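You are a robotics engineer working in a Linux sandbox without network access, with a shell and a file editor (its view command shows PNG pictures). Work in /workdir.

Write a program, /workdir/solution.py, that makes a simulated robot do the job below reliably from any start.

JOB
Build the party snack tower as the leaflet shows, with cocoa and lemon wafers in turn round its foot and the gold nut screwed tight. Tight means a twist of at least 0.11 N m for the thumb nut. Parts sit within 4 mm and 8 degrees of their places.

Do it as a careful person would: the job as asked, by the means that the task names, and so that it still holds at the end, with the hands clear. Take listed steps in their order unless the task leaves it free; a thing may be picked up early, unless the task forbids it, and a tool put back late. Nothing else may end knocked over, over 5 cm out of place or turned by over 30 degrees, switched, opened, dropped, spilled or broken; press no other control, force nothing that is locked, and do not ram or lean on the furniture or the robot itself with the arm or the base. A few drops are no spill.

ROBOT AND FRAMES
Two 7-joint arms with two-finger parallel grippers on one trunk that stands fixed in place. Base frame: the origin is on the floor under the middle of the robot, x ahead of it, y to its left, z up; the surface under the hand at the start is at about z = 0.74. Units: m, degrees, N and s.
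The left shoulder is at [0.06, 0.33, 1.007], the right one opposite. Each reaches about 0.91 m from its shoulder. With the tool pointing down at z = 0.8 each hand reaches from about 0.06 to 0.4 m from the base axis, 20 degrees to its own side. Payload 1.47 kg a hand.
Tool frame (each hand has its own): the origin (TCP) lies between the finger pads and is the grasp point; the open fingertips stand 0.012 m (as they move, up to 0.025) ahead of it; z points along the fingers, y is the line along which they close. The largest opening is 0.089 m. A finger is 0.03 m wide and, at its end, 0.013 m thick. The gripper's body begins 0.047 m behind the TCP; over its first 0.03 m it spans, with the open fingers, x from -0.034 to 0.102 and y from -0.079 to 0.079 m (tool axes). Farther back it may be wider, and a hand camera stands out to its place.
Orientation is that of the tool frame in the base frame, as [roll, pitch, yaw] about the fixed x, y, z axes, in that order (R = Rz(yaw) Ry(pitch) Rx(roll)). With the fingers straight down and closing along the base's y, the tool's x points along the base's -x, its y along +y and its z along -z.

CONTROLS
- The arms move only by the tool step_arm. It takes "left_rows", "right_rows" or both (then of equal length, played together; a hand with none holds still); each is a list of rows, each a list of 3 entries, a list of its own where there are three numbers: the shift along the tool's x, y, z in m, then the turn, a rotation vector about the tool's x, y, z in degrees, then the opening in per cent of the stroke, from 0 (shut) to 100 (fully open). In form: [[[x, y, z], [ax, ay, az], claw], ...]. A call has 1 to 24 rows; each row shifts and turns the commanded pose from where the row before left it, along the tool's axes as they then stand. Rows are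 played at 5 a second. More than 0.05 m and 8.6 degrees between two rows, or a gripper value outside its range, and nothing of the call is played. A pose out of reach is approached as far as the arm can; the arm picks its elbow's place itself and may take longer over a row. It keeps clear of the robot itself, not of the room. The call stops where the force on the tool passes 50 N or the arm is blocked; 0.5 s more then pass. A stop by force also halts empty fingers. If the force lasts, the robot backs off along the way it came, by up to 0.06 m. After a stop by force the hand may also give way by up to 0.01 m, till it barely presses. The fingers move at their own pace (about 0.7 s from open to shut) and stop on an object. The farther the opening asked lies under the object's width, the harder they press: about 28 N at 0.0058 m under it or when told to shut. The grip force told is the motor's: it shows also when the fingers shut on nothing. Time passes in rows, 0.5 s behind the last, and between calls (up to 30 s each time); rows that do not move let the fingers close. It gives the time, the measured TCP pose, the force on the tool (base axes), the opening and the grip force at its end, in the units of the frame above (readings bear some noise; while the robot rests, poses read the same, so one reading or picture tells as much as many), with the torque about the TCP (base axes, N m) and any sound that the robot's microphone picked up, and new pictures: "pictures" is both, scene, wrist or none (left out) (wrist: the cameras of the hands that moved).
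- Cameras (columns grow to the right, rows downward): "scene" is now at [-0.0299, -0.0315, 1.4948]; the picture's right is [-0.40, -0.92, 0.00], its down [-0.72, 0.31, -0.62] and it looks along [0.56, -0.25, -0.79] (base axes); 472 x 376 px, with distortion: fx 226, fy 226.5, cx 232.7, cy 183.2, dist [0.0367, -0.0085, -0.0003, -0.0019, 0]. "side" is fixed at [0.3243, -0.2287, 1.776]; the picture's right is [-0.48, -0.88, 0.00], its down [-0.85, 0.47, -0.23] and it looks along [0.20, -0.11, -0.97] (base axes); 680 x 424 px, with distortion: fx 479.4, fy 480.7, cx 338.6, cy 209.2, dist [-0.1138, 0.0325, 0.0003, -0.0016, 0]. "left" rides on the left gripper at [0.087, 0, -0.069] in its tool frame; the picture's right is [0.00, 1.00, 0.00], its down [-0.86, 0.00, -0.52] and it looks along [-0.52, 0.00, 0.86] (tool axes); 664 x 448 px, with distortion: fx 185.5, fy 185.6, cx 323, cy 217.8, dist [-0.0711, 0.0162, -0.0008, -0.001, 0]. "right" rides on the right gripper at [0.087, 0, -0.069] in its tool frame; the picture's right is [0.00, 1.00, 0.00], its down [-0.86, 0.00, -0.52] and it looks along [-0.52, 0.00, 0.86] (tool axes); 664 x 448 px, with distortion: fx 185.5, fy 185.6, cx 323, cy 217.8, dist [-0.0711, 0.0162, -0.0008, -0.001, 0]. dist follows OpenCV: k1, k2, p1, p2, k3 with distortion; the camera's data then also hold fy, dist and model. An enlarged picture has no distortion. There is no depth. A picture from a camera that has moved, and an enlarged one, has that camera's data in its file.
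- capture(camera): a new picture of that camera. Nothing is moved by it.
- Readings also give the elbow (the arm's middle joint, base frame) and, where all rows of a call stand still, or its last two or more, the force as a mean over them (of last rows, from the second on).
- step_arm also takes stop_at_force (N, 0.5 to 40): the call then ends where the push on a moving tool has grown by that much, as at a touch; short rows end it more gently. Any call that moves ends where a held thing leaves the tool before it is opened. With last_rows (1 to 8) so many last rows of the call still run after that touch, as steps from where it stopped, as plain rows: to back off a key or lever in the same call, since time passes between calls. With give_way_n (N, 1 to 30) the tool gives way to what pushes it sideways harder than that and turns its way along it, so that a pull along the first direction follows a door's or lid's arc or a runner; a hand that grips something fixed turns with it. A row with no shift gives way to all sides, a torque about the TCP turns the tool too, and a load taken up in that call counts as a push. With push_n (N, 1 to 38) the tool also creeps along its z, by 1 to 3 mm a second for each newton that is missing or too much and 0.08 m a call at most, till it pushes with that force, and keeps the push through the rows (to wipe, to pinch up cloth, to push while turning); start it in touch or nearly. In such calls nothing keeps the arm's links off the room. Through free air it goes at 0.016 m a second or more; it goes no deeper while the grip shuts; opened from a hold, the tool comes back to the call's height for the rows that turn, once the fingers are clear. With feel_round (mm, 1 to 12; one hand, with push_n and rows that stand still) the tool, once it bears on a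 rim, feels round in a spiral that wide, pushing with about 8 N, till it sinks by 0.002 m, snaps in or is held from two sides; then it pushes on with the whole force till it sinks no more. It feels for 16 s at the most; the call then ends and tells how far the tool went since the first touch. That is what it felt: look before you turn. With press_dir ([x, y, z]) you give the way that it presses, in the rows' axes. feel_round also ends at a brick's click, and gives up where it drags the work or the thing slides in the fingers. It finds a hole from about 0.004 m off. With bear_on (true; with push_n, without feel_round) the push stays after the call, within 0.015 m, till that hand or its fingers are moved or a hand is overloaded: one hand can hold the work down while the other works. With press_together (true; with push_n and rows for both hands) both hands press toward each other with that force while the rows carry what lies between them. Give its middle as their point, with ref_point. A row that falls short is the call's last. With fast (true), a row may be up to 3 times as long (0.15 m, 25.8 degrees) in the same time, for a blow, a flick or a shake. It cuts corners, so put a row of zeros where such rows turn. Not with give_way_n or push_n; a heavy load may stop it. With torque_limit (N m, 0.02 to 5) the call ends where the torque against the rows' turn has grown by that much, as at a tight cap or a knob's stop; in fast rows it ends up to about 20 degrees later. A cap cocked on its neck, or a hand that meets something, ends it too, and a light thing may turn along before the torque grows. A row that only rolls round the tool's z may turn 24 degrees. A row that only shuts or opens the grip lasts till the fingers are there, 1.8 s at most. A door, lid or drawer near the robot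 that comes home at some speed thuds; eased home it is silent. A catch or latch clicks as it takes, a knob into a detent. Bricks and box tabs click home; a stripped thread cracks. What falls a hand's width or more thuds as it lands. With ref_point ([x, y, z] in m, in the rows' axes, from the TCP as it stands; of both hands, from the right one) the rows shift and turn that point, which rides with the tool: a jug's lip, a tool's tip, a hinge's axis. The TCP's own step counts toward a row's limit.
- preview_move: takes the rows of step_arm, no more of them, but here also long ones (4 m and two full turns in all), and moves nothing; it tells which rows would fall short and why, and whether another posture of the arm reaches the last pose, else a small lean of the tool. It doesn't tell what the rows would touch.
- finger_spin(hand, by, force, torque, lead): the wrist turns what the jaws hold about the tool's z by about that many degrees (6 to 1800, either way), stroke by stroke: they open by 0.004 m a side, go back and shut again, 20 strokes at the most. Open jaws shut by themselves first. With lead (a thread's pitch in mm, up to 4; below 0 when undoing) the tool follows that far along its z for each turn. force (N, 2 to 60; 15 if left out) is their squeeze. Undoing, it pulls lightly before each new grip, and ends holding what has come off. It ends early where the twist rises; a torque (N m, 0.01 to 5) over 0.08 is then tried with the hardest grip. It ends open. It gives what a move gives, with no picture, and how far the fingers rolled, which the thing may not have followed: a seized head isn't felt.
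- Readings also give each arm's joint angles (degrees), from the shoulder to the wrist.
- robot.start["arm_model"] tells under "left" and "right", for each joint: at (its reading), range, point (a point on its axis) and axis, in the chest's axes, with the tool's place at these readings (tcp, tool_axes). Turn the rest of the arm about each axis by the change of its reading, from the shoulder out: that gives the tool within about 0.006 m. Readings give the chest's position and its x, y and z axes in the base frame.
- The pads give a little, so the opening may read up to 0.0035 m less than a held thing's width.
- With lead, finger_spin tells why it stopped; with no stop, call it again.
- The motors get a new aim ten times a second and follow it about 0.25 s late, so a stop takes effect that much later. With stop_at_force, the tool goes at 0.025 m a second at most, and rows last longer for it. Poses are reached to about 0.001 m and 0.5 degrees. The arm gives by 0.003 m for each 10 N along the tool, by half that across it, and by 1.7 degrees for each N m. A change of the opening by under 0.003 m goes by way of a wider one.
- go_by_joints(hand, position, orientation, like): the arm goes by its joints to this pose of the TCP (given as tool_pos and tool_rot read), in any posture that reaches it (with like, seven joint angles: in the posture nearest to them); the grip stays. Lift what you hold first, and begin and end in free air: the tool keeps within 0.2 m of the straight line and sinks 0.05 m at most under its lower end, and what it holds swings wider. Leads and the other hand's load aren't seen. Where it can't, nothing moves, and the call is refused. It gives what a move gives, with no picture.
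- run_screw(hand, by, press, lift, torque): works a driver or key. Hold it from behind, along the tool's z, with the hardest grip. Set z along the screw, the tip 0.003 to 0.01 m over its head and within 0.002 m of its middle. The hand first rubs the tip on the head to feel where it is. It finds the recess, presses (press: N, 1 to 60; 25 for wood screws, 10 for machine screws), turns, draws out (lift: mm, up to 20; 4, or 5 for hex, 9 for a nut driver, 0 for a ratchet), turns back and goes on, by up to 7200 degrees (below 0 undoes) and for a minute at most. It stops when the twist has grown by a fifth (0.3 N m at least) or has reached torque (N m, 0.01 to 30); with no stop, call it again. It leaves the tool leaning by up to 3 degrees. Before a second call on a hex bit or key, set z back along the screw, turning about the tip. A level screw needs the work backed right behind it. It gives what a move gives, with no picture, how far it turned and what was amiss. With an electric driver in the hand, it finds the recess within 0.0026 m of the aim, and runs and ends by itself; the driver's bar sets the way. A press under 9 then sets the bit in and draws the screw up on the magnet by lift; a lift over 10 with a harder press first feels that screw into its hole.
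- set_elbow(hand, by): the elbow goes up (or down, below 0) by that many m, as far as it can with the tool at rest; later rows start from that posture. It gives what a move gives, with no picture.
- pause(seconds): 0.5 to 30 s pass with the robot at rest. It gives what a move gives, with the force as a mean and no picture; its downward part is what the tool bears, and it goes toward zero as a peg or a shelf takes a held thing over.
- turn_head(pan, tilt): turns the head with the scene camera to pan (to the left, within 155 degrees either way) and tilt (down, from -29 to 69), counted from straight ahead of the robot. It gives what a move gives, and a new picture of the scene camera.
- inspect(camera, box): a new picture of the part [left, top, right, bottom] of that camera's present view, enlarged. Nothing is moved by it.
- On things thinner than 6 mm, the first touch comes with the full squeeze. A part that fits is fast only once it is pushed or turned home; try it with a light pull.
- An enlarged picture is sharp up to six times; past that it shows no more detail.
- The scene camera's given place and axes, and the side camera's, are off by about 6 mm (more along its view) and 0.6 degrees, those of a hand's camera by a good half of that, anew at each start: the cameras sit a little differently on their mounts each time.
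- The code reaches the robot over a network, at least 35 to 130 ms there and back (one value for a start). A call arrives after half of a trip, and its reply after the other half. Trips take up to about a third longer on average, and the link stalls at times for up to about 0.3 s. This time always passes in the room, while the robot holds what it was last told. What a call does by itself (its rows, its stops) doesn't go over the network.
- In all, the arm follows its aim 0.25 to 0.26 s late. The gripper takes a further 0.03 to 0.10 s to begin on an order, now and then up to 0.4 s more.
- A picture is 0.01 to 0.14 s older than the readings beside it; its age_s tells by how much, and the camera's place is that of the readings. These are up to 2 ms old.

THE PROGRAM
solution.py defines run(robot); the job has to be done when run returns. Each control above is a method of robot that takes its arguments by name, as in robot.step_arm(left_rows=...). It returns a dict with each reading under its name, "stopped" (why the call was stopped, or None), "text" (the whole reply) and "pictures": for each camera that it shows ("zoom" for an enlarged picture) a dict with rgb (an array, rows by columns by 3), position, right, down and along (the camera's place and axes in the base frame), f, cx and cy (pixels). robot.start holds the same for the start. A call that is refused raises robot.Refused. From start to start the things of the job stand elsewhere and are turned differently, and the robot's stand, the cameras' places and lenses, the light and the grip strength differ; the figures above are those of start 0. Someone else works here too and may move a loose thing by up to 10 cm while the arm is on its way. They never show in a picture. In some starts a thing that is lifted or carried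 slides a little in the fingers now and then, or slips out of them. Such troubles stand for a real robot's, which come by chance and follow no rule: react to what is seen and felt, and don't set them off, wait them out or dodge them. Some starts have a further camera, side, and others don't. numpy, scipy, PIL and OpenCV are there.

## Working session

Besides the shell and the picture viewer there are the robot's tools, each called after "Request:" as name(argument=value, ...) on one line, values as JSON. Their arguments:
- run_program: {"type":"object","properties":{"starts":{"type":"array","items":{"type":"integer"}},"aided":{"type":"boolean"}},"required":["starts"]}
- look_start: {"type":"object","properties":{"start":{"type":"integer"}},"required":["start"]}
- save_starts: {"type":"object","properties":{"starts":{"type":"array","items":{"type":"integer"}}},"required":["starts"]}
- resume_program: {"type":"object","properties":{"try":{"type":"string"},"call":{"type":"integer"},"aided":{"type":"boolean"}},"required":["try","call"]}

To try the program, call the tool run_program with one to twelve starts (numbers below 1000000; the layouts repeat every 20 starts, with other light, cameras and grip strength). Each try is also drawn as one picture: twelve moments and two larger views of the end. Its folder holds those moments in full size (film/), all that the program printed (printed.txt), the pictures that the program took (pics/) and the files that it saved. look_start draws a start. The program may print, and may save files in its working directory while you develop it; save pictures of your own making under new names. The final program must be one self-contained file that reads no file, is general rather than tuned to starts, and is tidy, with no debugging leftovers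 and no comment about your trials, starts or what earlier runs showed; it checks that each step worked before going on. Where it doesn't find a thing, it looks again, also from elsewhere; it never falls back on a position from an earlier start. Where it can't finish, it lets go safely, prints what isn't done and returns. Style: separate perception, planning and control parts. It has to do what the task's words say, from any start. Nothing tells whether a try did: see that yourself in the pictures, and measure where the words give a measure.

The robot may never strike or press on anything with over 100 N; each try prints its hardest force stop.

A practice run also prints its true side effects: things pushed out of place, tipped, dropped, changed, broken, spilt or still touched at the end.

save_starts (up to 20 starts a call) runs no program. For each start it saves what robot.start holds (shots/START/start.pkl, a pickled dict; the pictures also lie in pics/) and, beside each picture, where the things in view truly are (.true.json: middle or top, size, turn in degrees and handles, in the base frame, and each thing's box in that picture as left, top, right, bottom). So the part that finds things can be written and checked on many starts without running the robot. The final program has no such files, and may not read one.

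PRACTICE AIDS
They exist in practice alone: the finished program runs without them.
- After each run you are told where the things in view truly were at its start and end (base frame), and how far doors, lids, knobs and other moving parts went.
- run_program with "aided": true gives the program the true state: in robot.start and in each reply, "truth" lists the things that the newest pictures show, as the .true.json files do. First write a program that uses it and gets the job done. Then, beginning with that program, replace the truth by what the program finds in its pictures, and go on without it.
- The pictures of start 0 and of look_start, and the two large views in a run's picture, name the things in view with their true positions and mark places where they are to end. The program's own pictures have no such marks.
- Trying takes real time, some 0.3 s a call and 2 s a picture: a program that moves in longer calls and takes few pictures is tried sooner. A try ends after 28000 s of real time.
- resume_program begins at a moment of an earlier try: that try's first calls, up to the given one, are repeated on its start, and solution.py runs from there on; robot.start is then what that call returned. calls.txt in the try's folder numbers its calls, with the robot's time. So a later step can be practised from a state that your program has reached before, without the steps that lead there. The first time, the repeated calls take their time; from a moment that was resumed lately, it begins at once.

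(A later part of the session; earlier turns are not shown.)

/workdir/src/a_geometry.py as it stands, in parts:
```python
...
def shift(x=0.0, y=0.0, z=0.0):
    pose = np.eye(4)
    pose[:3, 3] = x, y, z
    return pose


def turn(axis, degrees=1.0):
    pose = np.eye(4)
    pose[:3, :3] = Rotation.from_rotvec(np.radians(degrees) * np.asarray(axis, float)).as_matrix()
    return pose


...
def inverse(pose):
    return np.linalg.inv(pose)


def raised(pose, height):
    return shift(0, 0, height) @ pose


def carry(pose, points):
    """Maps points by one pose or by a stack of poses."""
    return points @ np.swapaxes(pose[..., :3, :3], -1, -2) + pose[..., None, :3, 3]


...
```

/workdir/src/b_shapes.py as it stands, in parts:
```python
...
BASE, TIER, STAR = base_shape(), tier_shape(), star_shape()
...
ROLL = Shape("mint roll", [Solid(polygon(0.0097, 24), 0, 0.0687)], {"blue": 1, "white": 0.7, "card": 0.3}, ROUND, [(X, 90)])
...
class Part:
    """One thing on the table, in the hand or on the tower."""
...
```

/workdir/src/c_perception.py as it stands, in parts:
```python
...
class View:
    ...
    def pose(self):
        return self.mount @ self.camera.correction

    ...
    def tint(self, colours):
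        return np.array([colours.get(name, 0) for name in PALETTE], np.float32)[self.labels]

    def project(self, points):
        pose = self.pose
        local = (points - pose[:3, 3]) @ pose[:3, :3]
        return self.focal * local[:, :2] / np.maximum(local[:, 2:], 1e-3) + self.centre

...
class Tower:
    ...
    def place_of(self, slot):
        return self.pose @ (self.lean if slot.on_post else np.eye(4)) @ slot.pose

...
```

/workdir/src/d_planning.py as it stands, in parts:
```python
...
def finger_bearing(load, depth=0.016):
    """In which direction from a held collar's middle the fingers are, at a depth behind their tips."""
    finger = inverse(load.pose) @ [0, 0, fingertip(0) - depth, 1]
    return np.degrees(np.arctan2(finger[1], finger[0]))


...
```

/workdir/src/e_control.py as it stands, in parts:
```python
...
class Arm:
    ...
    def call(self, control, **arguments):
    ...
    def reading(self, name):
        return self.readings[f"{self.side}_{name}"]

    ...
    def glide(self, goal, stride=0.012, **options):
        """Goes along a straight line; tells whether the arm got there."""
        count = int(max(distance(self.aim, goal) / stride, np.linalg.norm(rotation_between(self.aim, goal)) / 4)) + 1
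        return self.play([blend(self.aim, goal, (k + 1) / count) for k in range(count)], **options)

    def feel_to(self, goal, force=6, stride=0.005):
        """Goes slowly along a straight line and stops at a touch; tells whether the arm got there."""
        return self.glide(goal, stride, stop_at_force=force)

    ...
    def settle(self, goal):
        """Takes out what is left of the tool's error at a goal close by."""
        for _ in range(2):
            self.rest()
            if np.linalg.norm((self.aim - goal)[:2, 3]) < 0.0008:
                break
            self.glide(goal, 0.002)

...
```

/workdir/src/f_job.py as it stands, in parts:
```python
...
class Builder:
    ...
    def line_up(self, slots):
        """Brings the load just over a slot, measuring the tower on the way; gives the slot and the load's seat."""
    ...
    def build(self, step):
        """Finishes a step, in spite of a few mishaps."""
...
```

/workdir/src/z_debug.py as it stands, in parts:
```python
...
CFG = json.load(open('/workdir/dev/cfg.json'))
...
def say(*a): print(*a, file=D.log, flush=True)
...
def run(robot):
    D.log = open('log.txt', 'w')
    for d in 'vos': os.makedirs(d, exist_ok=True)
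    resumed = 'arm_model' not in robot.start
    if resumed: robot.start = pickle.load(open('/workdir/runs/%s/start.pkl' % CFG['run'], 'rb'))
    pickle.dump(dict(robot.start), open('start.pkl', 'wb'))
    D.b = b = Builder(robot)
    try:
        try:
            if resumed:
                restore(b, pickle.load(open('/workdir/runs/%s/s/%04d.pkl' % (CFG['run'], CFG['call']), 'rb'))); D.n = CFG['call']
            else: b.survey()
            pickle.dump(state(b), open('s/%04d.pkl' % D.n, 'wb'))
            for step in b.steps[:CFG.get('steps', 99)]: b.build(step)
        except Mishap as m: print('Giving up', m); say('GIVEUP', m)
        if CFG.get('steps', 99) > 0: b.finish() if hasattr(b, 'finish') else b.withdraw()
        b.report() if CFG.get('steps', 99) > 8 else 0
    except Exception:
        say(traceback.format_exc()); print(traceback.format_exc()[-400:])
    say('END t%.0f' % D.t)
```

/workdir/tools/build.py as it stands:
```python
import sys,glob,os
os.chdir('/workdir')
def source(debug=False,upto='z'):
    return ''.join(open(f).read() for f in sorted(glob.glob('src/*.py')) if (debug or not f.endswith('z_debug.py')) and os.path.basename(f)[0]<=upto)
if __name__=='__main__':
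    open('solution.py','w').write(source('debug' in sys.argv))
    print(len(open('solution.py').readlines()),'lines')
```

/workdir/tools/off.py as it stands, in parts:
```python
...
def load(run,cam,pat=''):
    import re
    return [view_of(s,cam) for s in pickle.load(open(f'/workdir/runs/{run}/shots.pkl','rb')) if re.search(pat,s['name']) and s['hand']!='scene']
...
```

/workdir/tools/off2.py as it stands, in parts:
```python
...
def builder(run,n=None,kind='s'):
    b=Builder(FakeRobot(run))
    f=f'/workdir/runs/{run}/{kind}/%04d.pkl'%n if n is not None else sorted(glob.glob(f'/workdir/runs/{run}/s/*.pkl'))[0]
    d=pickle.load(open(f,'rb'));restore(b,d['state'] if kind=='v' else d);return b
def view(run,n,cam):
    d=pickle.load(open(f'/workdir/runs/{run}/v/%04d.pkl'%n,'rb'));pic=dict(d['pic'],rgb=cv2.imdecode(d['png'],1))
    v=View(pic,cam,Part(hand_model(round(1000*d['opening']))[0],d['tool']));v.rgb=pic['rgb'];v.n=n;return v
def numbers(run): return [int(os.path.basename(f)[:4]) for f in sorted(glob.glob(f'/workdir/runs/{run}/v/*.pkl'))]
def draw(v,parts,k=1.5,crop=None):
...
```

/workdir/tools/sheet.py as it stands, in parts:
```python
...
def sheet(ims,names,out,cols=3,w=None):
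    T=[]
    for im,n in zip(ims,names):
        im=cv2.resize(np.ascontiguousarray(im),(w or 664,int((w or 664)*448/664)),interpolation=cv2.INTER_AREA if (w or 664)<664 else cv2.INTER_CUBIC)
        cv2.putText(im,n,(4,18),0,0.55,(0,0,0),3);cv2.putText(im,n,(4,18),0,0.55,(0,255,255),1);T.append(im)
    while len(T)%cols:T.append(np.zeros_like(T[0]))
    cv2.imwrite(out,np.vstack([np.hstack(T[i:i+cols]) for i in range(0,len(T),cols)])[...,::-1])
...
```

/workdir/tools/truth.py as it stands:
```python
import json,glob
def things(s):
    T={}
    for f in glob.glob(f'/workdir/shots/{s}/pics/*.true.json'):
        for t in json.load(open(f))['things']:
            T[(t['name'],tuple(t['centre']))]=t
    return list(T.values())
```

```bash
cd /workdir && ls runs/018_start9 && grep -E '^ *(249|250|251)\b' runs/018_start9/calls.txt | cut -c1-200; for r in 018_start9 018_start0 018_start15; do grep -B5 'INSERT large' runs/$r/log.txt | grep -E 'STOP|INSERT|SEAT' | cut -c1-140; done;  for r in 017_start0 017_start6 017_start9 017_start15; do grep -B8 -m1 'INSERT large' runs/$r/log.txt | grep -E 'STOP|INSERT|SEAT' | cut -c1-140; done; grep -h -A6 'SEAT.*t1[56][0-9]' runs/018_start9/log.txt | tail -8 | cut -c1-150
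```

```text
calls.txt
film
film.png
log.txt
o
pics
printed.txt
s
solution.py
start.pkl
v
249 472.8 s step_arm
250 473.6 s step_arm
251 476.2 s step_arm
SEAT (356.6 -132.3 751.1 y83.4 t0.0) tool (421.7 -97.3 800.3 y113.5 t160.9)
  #249 t473 step_11 z0.8621 e[0.4 0.1 3.8] r[0.1 -0.0 0.1] F[-0.2, -0.5, 0.0] Tz0.00 w0.0033 STOP 
INSERT large collar False calls 4 [1.7 -2.2 62.6]
SEAT (356.6 -132.3 751.1 y83.3 t0.0) tool (422.0 -97.2 800.3 y113.4 t160.8)
  #263 t499 step_11 z0.8624 e[0.3 0.2 4.1] r[0.0 0.0 -0.3] F[0.6, 0.0, 0.9] Tz-0.02 w0.0033 STOP 
INSERT large collar False calls 4 [1.4 -2.6 62.5]
SEAT (356.8 -132.2 751.1 y81.8 t0.0) tool (422.2 -97.0 800.6 y112.6 t160.7)
  #316 t591 step_12 z0.8612 e[0.6 0.8 2.6] r[-0.1 -0.1 -0.1] F[-0.1, -0.3, 0.4] Tz0.00 w0.0033 STOP 
INSERT large collar False calls 4 [1.3 -1.6 61.9]
INSERT large collar True calls 5 [-0.5 -1.0 41.1]
SEAT (504.1 -238.2 751.4 y28.6 t0.0) tool (570.6 -270.3 800.6 y58.9 t160.9)
  #253 t491 step_11 z0.8618 e[0.4 -0.4 3.2] r[-0.2 0.2 0.1] F[0.3, 0.1, 0.3] Tz0.03 w0.0032 STOP 
INSERT large collar False calls 4 [1.1 -1.7 62.0]
INSERT large collar True calls 5 [1.5 -1.9 42.6]
SEAT (328.5 -149.8 750.5 y60.9 t0.0) tool (403.0 -142.1 799.5 y90.3 t160.8)
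  #259 t484 step_11 z0.8623 e[-0.4 0.5 4.8] r[-0.1 -0.0 -0.2] F[0.2, 0.0, 0.3] Tz0.01 w0.0033 STOP 
INSERT large collar False calls 4 [1.2 -1.7 63.7]
INSERT large collar True calls 5 [1.6 -0.9 41.9]
SEAT (504.2 -237.8 751.9 y87.7 t0.0) tool (567.0 -195.3 800.5 y117.7 t161.0)
INSERT large collar True calls 6 [0.2 -1.0 32.7]
SEAT (522.0 -245.2 751.2 y-121.7 t0.0) tool (590.3 -279.5 801.1 y57.8 t161.0)
INSERT large collar True calls 6 [-0.7 0.5 33.1]
SEAT (356.7 -132.7 750.7 y80.7 t0.0) tool (422.9 -97.0 801.4 y109.4 t158.6)
  #246 t461 step_8 z0.8624 e[0.5 -0.8 3.0] r[-0.0 -0.1 -0.0] F[-0.5, -0.1, 0.0] Tz0.03 w0.0032 STOP 
INSERT large collar False calls 2 [0.8 -3.3 61.0]
SEAT (329.5 -149.4 751.0 y-8.4 t0.0) tool (403.8 -146.4 801.2 y-82.8 t161.0)
  #263 t457 step_8 z0.8626 e[0.9 -0.5 3.4] r[-0.3 -0.2 0.1] F[0.1, 0.5, -0.1] Tz0.02 w0.0032 STOP 
INSERT large collar False calls 2 [3.5 0.5 61.8]
--
SEAT (356.6 -132.3 751.3 y81.8 t0.0) tool (423.2 -97.5 804.5 y113.8 t159.2)
  #328 t615 step_2 z0.8850 e[-0.6 0.4 0.5] r[0.6 0.1 0.1] F[0.5, -0.8, -0.2] Tz-0.03 w0.0026 
  #329 t616 pause z0.8850 e[-0.5 0.2 0.5] r[0.5 0.1 0.2] F[0.6, -0.2, -0.3] Tz0.00 w0.0026 
  #330 t619 step_12 z0.8617 e[0.2 -0.3 -0.8] r[-0.3 -0.0 -0.2] F[0.0, -0.1, -0.2] Tz-0.03 w0.0026 
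  #331 t621 step_5 z0.8545 e[-0.7 -0.1 -0.0] r[-0.4 -0.0 -0.3] F[0.7, 0.8, -1.1] Tz-0.01 w0.0026 
  #332 t622 step_5 z0.8461 e[-0.1 -0.3 -0.4] r[-0.5 -0.0 -0.3] F[0.3, -0.4, 0.1] Tz-0.04 w0.0026 
INSERT large collar True calls 5 [-0.5 -1.0 41.1]
```

```bash
cd /workdir && python3 - <<'E'
s=open('src/z_debug.py').read()
s=s.replace('''            for step in b.steps[:CFG.get('steps', 99)]: b.build(step)''','''            if CFG.get('exp'): exec(open('/workdir/dev/' + CFG['exp']).read(), dict(globals(), b=b)); return say('END')
            for step in b.steps[:CFG.get('steps', 99)]: b.build(step)''')
open('src/z_debug.py','w').write(s)
E
grep -E '^STATE|PICK|MISHAP|INSERT' runs/018_start9/log.txt | awk '/PICK large/{p=1} p' | head -5 | cut -c1-60
cat > dev/e1.py <<'E'
arm=b.arm; step=b.steps[2]
slot,seat=b.line_up(step); load=arm.load
gap = seat @ turn(Z, finger_bearing(load))
def tool(height, outward, spin=0):
    bearing = finger_bearing(load, 0.0035 + max(0.066 - height, 0.007) / 2)
    return gap @ shift(outward, 0, height) @ turn(Z, spin-bearing) @ inverse(load.pose)
print('tool in gap frame'); print(np.round(inverse(gap)@tool(.06,.0025),3)[:3])
def ft():
    arm.call('pause',seconds=1.5); F=np.array(arm.reading('wrist_force')); T=np.mean([arm.call('pause',seconds=.5)['right_ft_torque'] for _ in range(4)],0); return gap[:3,:3].T@F, gap[:3,:3].T@T
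for outward,spin in ((.0025,0),(.0025,-3),(.0025,3),(.0025,-6),(.0025,6),(.0045,0),(0,0)):
    arm.glide(tool(.072,outward,spin),.003); arm.settle(tool(.072,outward,spin)); F0,T0=ft()
    ok=arm.feel_to(tool(.052,outward,spin),3,.002); h=(inverse(gap)@arm.pose@load.pose)[2,3]
    if not ok: arm.glide(raised(arm.aim,-.0025),.001)
    F,T=ft(); print(outward,spin,ok,'h%.1f'%(1000*h),'F',np.round(F-F0,1),'T',np.round(T-T0,2),'w',arm.reading('opening'))
    arm.aim=arm.pose; arm.glide(raised(arm.aim,.01),.003)
E
python3 tools/build.py debug
```

```text
PICK large collar (343.9 75.8 739.5 y0.1 t0.0) tool (388.6 1
STATE 235 t440
INSERT large collar False calls 4 [1.7 -2.2 62.6]
MISHAP #250 the large collar does not go in
STATE 250 t474
1759 lines
```

```bash
cd /workdir && echo '{"run":"018_start9","call":235,"exp":"e1.py"}' > dev/cfg.json
```

```text
(no output)
```

Request:
resume_program(try="018_start9", call=235)

```text
start 9: the program crashed; ended at 437 s after 0 calls; force stops 0; side effects: tower collar is still touched; picture: runs/019_start9/film.png
truly, at the start (base frame, m): tower base middle [0.357, -0.133, 0.757], turned -94.0 degrees; six-sided post middle [0.54, -0.385, 0.831], turned -90.0 degrees; cocoa wafer middle [0.428, -0.342, 0.786], turned -176.0 degrees; lemon wafer middle [0.263, -0.537, 0.786], turned 106.0 degrees; cocoa wafer middle [0.432, -0.483, 0.786], turned -134.0 degrees; lemon wafer middle [0.282, -0.438, 0.786], turned -6.0 degrees; cocoa wafer middle [0.347, -0.279, 0.786], turned 122.0 degrees; lemon wafer middle [0.264, -0.366, 0.786], turned -51.0 degrees; upper tier middle [0.528, -0.22, 0.753], turned -89.0 degrees; mint roll middle [0.287, -0.292, 0.775], turned -157.0 degrees; mint roll middle [0.425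, -0.287, 0.775], turned 68.0 degrees; mint roll middle [0.51, -0.528, 0.775], turned -133.0 degrees; mint roll middle [0.603, -0.435, 0.775], turned 37.0 degrees; mint roll middle [0.328, -0.395, 0.775], turned -163.0 degrees; mint roll middle [0.463, -0.393, 0.775], turned 23.0 degrees; large gold collar middle [0.344, 0.075, 0.757], turned -100.0 degrees
truly, at the end (base frame, m): tower base middle [0.357, -0.133, 0.757], turned -94.0 degrees; six-sided post middle [0.357, -0.133, 0.838], turned 26.0 degrees; cocoa wafer middle [0.411, -0.136, 0.798], turned 86.0 degrees; lemon wafer middle [0.302, -0.129, 0.798], turned -94.0 degrees; cocoa wafer middle [0.327, -0.177, 0.798], turned 146.0 degrees; lemon wafer middle [0.38, -0.181, 0.798], turned 27.0 degrees; cocoa wafer middle [0.333, -0.085, 0.798], turned -154.0 degrees; lemon wafer middle [0.387, -0.088, 0.798], turned -34.0 degrees; upper tier middle [0.528, -0.22, 0.753], turned -89.0 degrees; mint roll middle [0.287, -0.292, 0.775], turned -157.0 degrees; mint roll middle [0.425, -0.287, 0.775], turned 68.0 degrees; mint roll middle [0.51, -0.528, 0.775], turned -133.0 degrees; mint roll middle [0.603, -0.435, 0.775], turned 37.0 degrees; mint roll middle [0.328, -0.395, 0.775], turned -163.0 degrees; mint roll middle [0.463, -0.393, 0.775], turned 23.0 degrees; large gold collar middle [0.346, 0.075, 0.76], turned -101.0 degrees
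Traceback (most recent call last):
  File "solution.py", line 1745, in run
    D.b = b = Builder(robot)
              ~~~~~~~^^^^^^^
  File "solution.py", line 1310, in __init__
    self.arm, self.idle_arm = Arm(robot, "right"), Arm(robot, "left")
                              ~~~^^^^^^^^^^^^^^^^
  File "solution.py", line 1175, in __init__
    self.lens = robot.start["pictures"][side]
                ~~~~~~~~~~~~~~~~~~~~~~~^^^^^^
KeyError: 'right'
```

```bash
cd /workdir && sed -i "s/resumed = 'arm_model' not in robot.start/resumed = robot.start['time'] > 1/" src/z_debug.py && python3 tools/build.py debug
```

```text
1759 lines
```

Request:
resume_program(try="018_start9", call=235)

```text
start 9: the program ran to its end; ended at 604 s after 117 calls; force stops 0; side effects: tower collar is still touched; picture: runs/020_start9/film.png
truly, at the start (base frame, m): tower base middle [0.357, -0.133, 0.757], turned -94.0 degrees; six-sided post middle [0.54, -0.385, 0.831], turned -90.0 degrees; cocoa wafer middle [0.428, -0.342, 0.786], turned -176.0 degrees; lemon wafer middle [0.263, -0.537, 0.786], turned 106.0 degrees; cocoa wafer middle [0.432, -0.483, 0.786], turned -134.0 degrees; lemon wafer middle [0.282, -0.438, 0.786], turned -6.0 degrees; cocoa wafer middle [0.347, -0.279, 0.786], turned 122.0 degrees; lemon wafer middle [0.264, -0.366, 0.786], turned -51.0 degrees; upper tier middle [0.528, -0.22, 0.753], turned -89.0 degrees; mint roll middle [0.287, -0.292, 0.775], turned -157.0 degrees; mint roll middle [0.425, -0.287, 0.775], turned 68.0 degrees; mint roll middle [0.51, -0.528, 0.775], turned -133.0 degrees; mint roll middle [0.603, -0.435, 0.775], turned 37.0 degrees; mint roll middle [0.328, -0.395, 0.775], turned -163.0 degrees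; mint roll middle [0.463, -0.393, 0.775], turned 23.0 degrees; large gold collar middle [0.344, 0.075, 0.757], turned -100.0 degrees
truly, at the end (base frame, m): tower base middle [0.357, -0.132, 0.757], turned -94.0 degrees; six-sided post middle [0.357, -0.133, 0.838], turned 26.0 degrees; cocoa wafer middle [0.41, -0.136, 0.798], turned 87.0 degrees; lemon wafer middle [0.302, -0.129, 0.798], turned -94.0 degrees; cocoa wafer middle [0.327, -0.177, 0.798], turned 146.0 degrees; lemon wafer middle [0.38, -0.181, 0.798], turned 27.0 degrees; cocoa wafer middle [0.333, -0.085, 0.798], turned -154.0 degrees; lemon wafer middle [0.387, -0.087, 0.798], turned -33.0 degrees; upper tier middle [0.528, -0.22, 0.753], turned -89.0 degrees; mint roll middle [0.287, -0.292, 0.775], turned -157.0 degrees; mint roll middle [0.425, -0.287, 0.775], turned 68.0 degrees; mint roll middle [0.51, -0.528, 0.775], turned -133.0 degrees; mint roll middle [0.603, -0.435, 0.775], turned 37.0 degrees; mint roll middle [0.328, -0.395, 0.775], turned -163.0 degrees; mint roll middle [0.463, -0.393, 0.775], turned 23.0 degrees; large gold collar middle [0.356, -0.132, 0.841], turned -15.0 degrees
tool in gap frame
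[[ 0.014  0.999  0.035  0.076]
 [ 0.944 -0.001 -0.331  0.006]
 [-0.331  0.037 -0.943  0.109]]
0.0025 0 False h62.0 F [-0.1  1.1  0.1] T [-0.02  0.01 -0.01] w 0.0029
0.0025 -3 False h62.6 F [ 0.1 -0.  -0.6] T [-0.01 -0.01  0.  ] w 0.0029
0.0025 3 False h71.5 F [-0.3 -0.5  0.4] T [ 0.02 -0.   -0.01] w 0.0029
0.0025 -6 False h65.1 F [-1.2  0.7  4.7] T [-0.04  0.03  0.01] w 0.0029
0.0025 6 False h73.2 F [ 0.5  1.  -0.3] T [-0.04 -0.    0.02] w 0.0029
0.0045 0 True h53.0 F [-0.2 -0.1  0. ] T [ 0.   -0.03  0.01] w 0.0029
0 0 False h62.8 F [1.3 0.1 4. ] T [-0.08  0.06  0.01] w 0.0029
```

```bash
cd /workdir && export OMP_NUM_THREADS=1 && grep -E 'look|load|MISHAP|INSERT|EXAM' runs/018_start0/log.txt | awk '/#49[0-9]/{p=1} p' | head -24 | cut -c1-60 | tr '\n' ';'; echo; grep -E 'look|EXAM' runs/018_start0/log.txt | awk '/#77[0-9]/{p=1} p' | head -12 | cut -c1-40 | tr '\n' ';'; cat tools/t7.py; cat tools/sheet.py
```

```text
  look #492 f302;  look #500 f246;   load 67 moved [-1.4 -0.0 2.5] [-0.0 0.1 -0.0];MISHAP #500 the tower is not to be seen;  look #503 f249;   load 69 moved [-8.0 -0.1 -2.2] [-0.1 8.7 -0.0];  look #507 f418;   load 70 moved [0.4 -0.1 -0.1] [-0.1 -0.1 -0.1];INSERT mint roll False calls 29 [-0.8 -1.5 12.3];MISHAP #536 the mint roll does not go in;  look #540 f414;   load 67 moved [0.2 0.2 -0.3] [-0.1 -0.2 -0.0];  look #548 f257;  look #551 f257;  look #557 f244;  look #565 f250;   load 63 moved [0.6 -0.5 3.4] [-0.1 -0.0 -0.0];  look #569 f393;   load 66 moved [0.1 0.1 -0.2] [0.0 -0.0 -0.0];INSERT mint roll False calls 31 [1.2 0.7 13.5];MISHAP #600 the mint roll does not go in;  look #604 f255;   load 69 moved [2.1 -0.1 -0.2] [-0.3 -2.1 -0.0];  look #608 f390;
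  look #771 f245;  look #774 f245;  look #778 f379;  look #788 f247;EXAM star False [-0.5 1.3 16.1] tilt 3.0;  look #792 f306;  look #795 f358;  look #798 f306;EXAM star not seen;  look #801 f307;  look #804 f366;  look #807 f309;from off2 import *
# run:n -> picture with the load (refitted) and the tower drawn
ims=[];names=[]
for a in sys.argv[2:]:
    run,n=a.split(':');n=int(n)
    b=builder(run,n,'v');v=view(run,n,b.arm.camera);L=b.arm.load
    if L: s=follow_load(L,v,b.scene.parts());print(s)
    ims.append(draw(v,[] if L else [Part(LARGE_COLLAR,b.scene.tower.place_of(b.steps[2][0]))] if 'c' in sys.argv[1] else b.scene.parts(),1.5));names.append(f'{run} {n}')
sheet(ims,names,'/workdir/view/a.png',3,600)
import sys,pickle,cv2,numpy as np,glob,re
def sheet(ims,names,out,cols=3,w=None):
    T=[]
    for im,n in zip(ims,names):
        im=cv2.resize(np.ascontiguousarray(im),(w or 664,int((w or 664)*448/664)),interpolation=cv2.INTER_AREA if (w or 664)<664 else cv2.INTER_CUBIC)
        cv2.putText(im,n,(4,18),0,0.55,(0,0,0),3);cv2.putText(im,n,(4,18),0,0.55,(0,255,255),1);T.append(im)
    while len(T)%cols:T.append(np.zeros_like(T[0]))
    cv2.imwrite(out,np.vstack([np.hstack(T[i:i+cols]) for i in range(0,len(T),cols)])[...,::-1])
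if __name__=='__main__':
    S=pickle.load(open(sys.argv[1]+'/shots.pkl','rb'))
    S=[s for s in S if re.search(sys.argv[2],s['name'])]
    sheet([s['pic']['rgb'] for s in S],[s['name'] for s in S],'/workdir/view/a.png',int(sys.argv[3]) if len(sys.argv)>3 else 3,int(sys.argv[4]) if len(sys.argv)>4 else None)
```

```bash
cd /workdir/tools && export OMP_NUM_THREADS=1 && python3 t7.py a 018_start0:500 018_start0:503 018_start0:507 018_start0:565 018_start0:569 018_start9:575
```

```text
0.6769396223270453
0.6950635029033553
0.7017907450440792
0.6317028536021391
0.6655303278158049
0.5913615269251331
```

View /workdir/view/a.png

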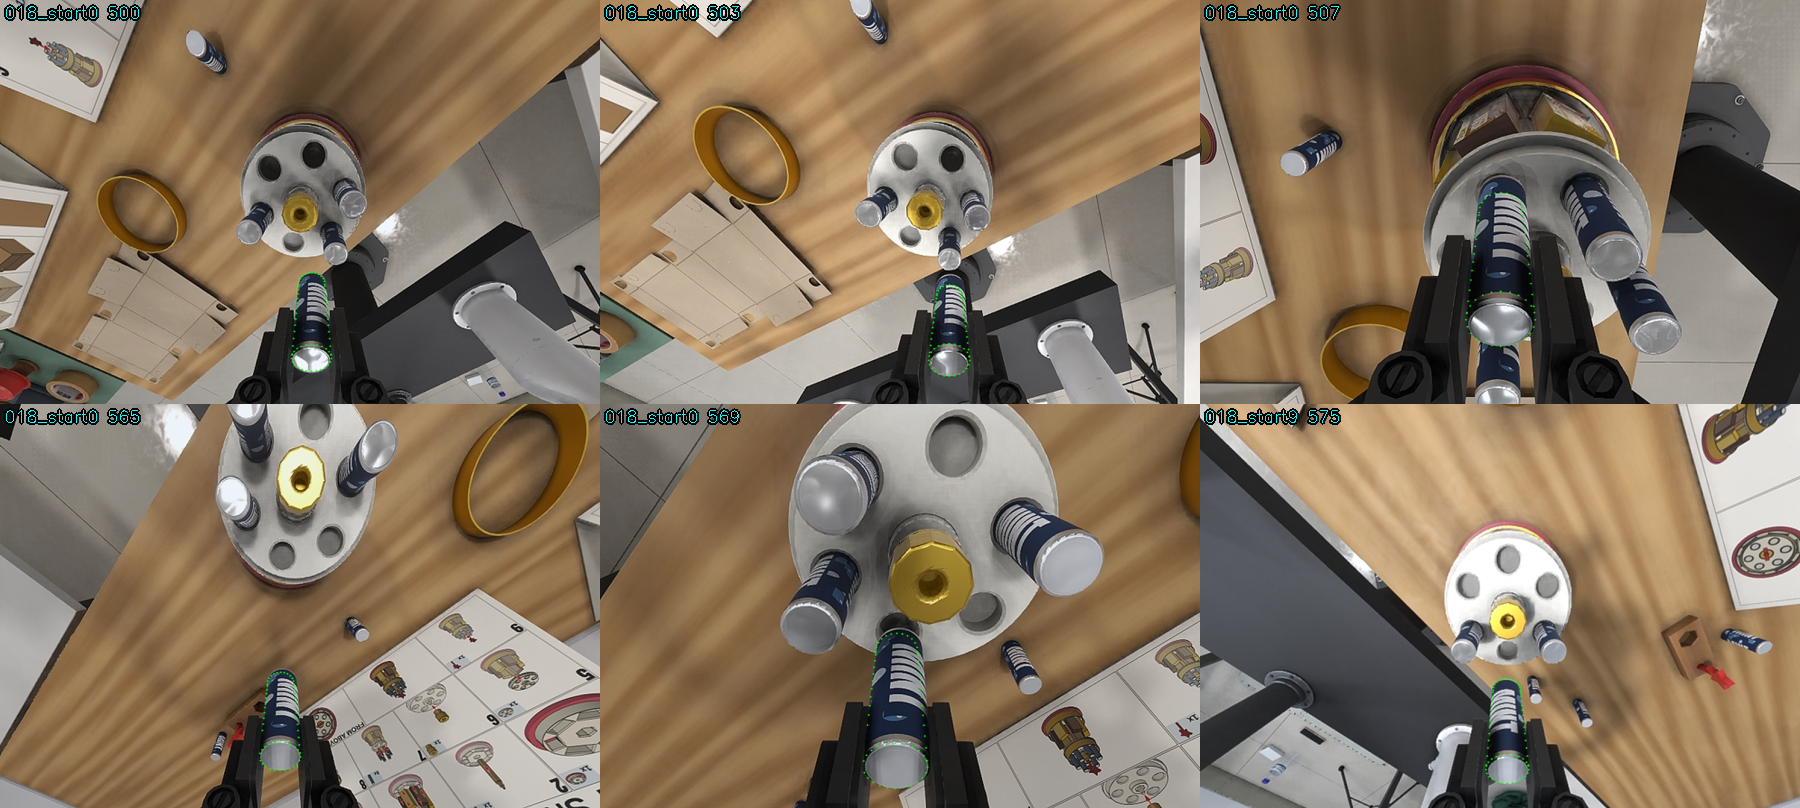

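```bash
cd /workdir/tools && export OMP_NUM_THREADS=1 && cat > t17.py <<'E'
from off2 import *
def held_views(run,name):
    "groups of view numbers per pick, with the as-taken load pose"
    out=[];last=None
    for n in numbers(run):
        st=pickle.load(open(f'/workdir/runs/{run}/v/%04d.pkl'%n,'rb'))['state']; L=st['load']
        if L and L[0]==name:
            if last is None: out.append((L[1],[]))
            out[-1][1].append(n)
        last=L if L and L[0]==name else None
    return out
if __name__=='__main__':
    ims=[];names=[]
    for run in ('018_start0','018_start9'):
        for pose,ns in held_views(run,'mint roll')[:4:1][:3]:
            n=ns[1];b=builder(run,n,'v');v=view(run,n,b.arm.camera);p=Part(ROLL,v.hand.pose@pose)
            k=4;im=draw(v,[p],k,(p.middle-.012*Z,150*v.focal/400));ims.append(np.ascontiguousarray(im[:, im.shape[1]//4:3*im.shape[1]//4]));names.append(f'{run} {n}')
    H=620;cv2.imwrite('/workdir/view/a.png',np.hstack([cv2.resize(i,(int(H*i.shape[1]/i.shape[0]),H),interpolation=cv2.INTER_AREA)[:,80:-80] for i in ims])[...,::-1])
E
python3 t17.py
```

```text
(no output)
```

View /workdir/view/a.png

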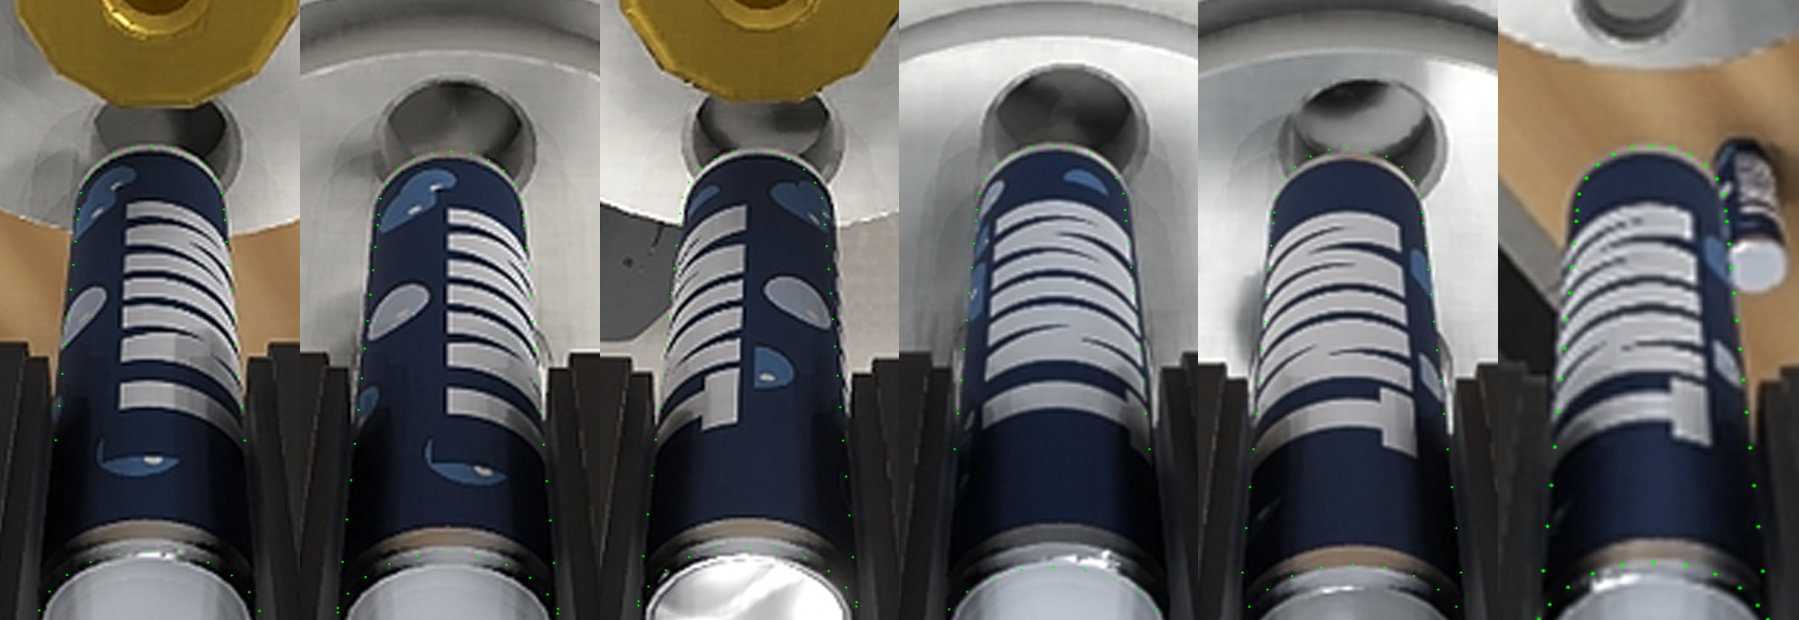

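```bash
cd /workdir/tools && export OMP_NUM_THREADS=1 && cat > t18.py <<'E'
from t17 import *
zs=np.arange(-0.004,0.074,0.0005);R=[]
for run in ('018_start0','018_start9'):
    for pose,ns in held_views(run,'mint roll'):
        n=ns[1];b=builder(run,n,'v');v=view(run,n,b.arm.camera);P=v.hand.pose@pose
        eye=carry(inverse(P),v.pose[None,:3,3])[0];a0=np.arctan2(eye[1],eye[0])
        blue=v.tint({'blue':1,'black':1});row=[]
        lum=cv2.cvtColor(v.image,cv2.COLOR_RGB2GRAY)
        for z in zs:
            a=a0+np.linspace(-.9,.9,21);u=v.project(carry(P,np.c_[.0099*np.cos(a),.0099*np.sin(a),np.full(21,z)])).astype(np.float32)
            row.append(np.median(cv2.remap(lum,u[None],None,1)))
        row=np.log(row);d=np.diff(row);zz=(zs[1:]+zs[:-1])/2
        lo=zz<0.01;hi=(zz>0.058)&(zz<.067)
        print(run,n,'f%.0f'%v.focal,'lower %.1f upper %.1f'%(1000*zz[lo][d[lo].argmin()],1000*zz[hi][d[hi].argmax()]))
E
python3 t18.py
```

```text
018_start0 407 f411 lower 1.7 upper 65.2
018_start0 432 f398 lower 2.3 upper 65.8
018_start0 469 f418 lower 1.7 upper 65.8
018_start0 503 f249 lower 2.3 upper 65.2
018_start0 569 f393 lower 9.8 upper 60.8
018_start0 659 f248 lower 1.2 upper 65.8
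018_start0 703 f396 lower 1.7 upper 65.8
018_start9 510 f418 lower 1.7 upper 64.2
018_start9 543 f409 lower 3.8 upper 66.8
018_start9 578 f249 lower 2.8 upper 65.8
018_start9 608 f246 lower 2.3 upper 65.8
018_start9 638 f245 lower 2.8 upper 66.2
018_start9 668 f246 lower 2.8 upper 66.8
018_start9 698 f246 lower 3.2 upper 66.2
018_start9 728 f246 lower 4.2 upper 66.8
018_start9 785 f247 lower 3.2 upper 65.8
```

```bash
cd /workdir/tools && export OMP_NUM_THREADS=1 && cat > t19.py <<'E'
from off2 import *
ims=[];names=[];run='018_start0'
for n in (771,778,788,792,795,798):
    b=builder(run,n,'v');v=view(run,n,b.arm.camera);t=b.scene.tower
    parts=[p for p in t.parts if p.shape is not STAR]
    if n>780: parts=[Part(STAR,t.place_of(b.steps[-1][0]))]
    if b.arm.load: v.load=[Part(STAR,v.hand.pose@b.arm.load.pose)]
    ims.append(draw(v,parts,2,(t.pose[:3,3]+.17*Z,230*v.focal/320)));names.append(str(n))
sheet(ims,names,'/workdir/view/a.png',3,600)
E
python3 t19.py
```

```text
(no output)
```

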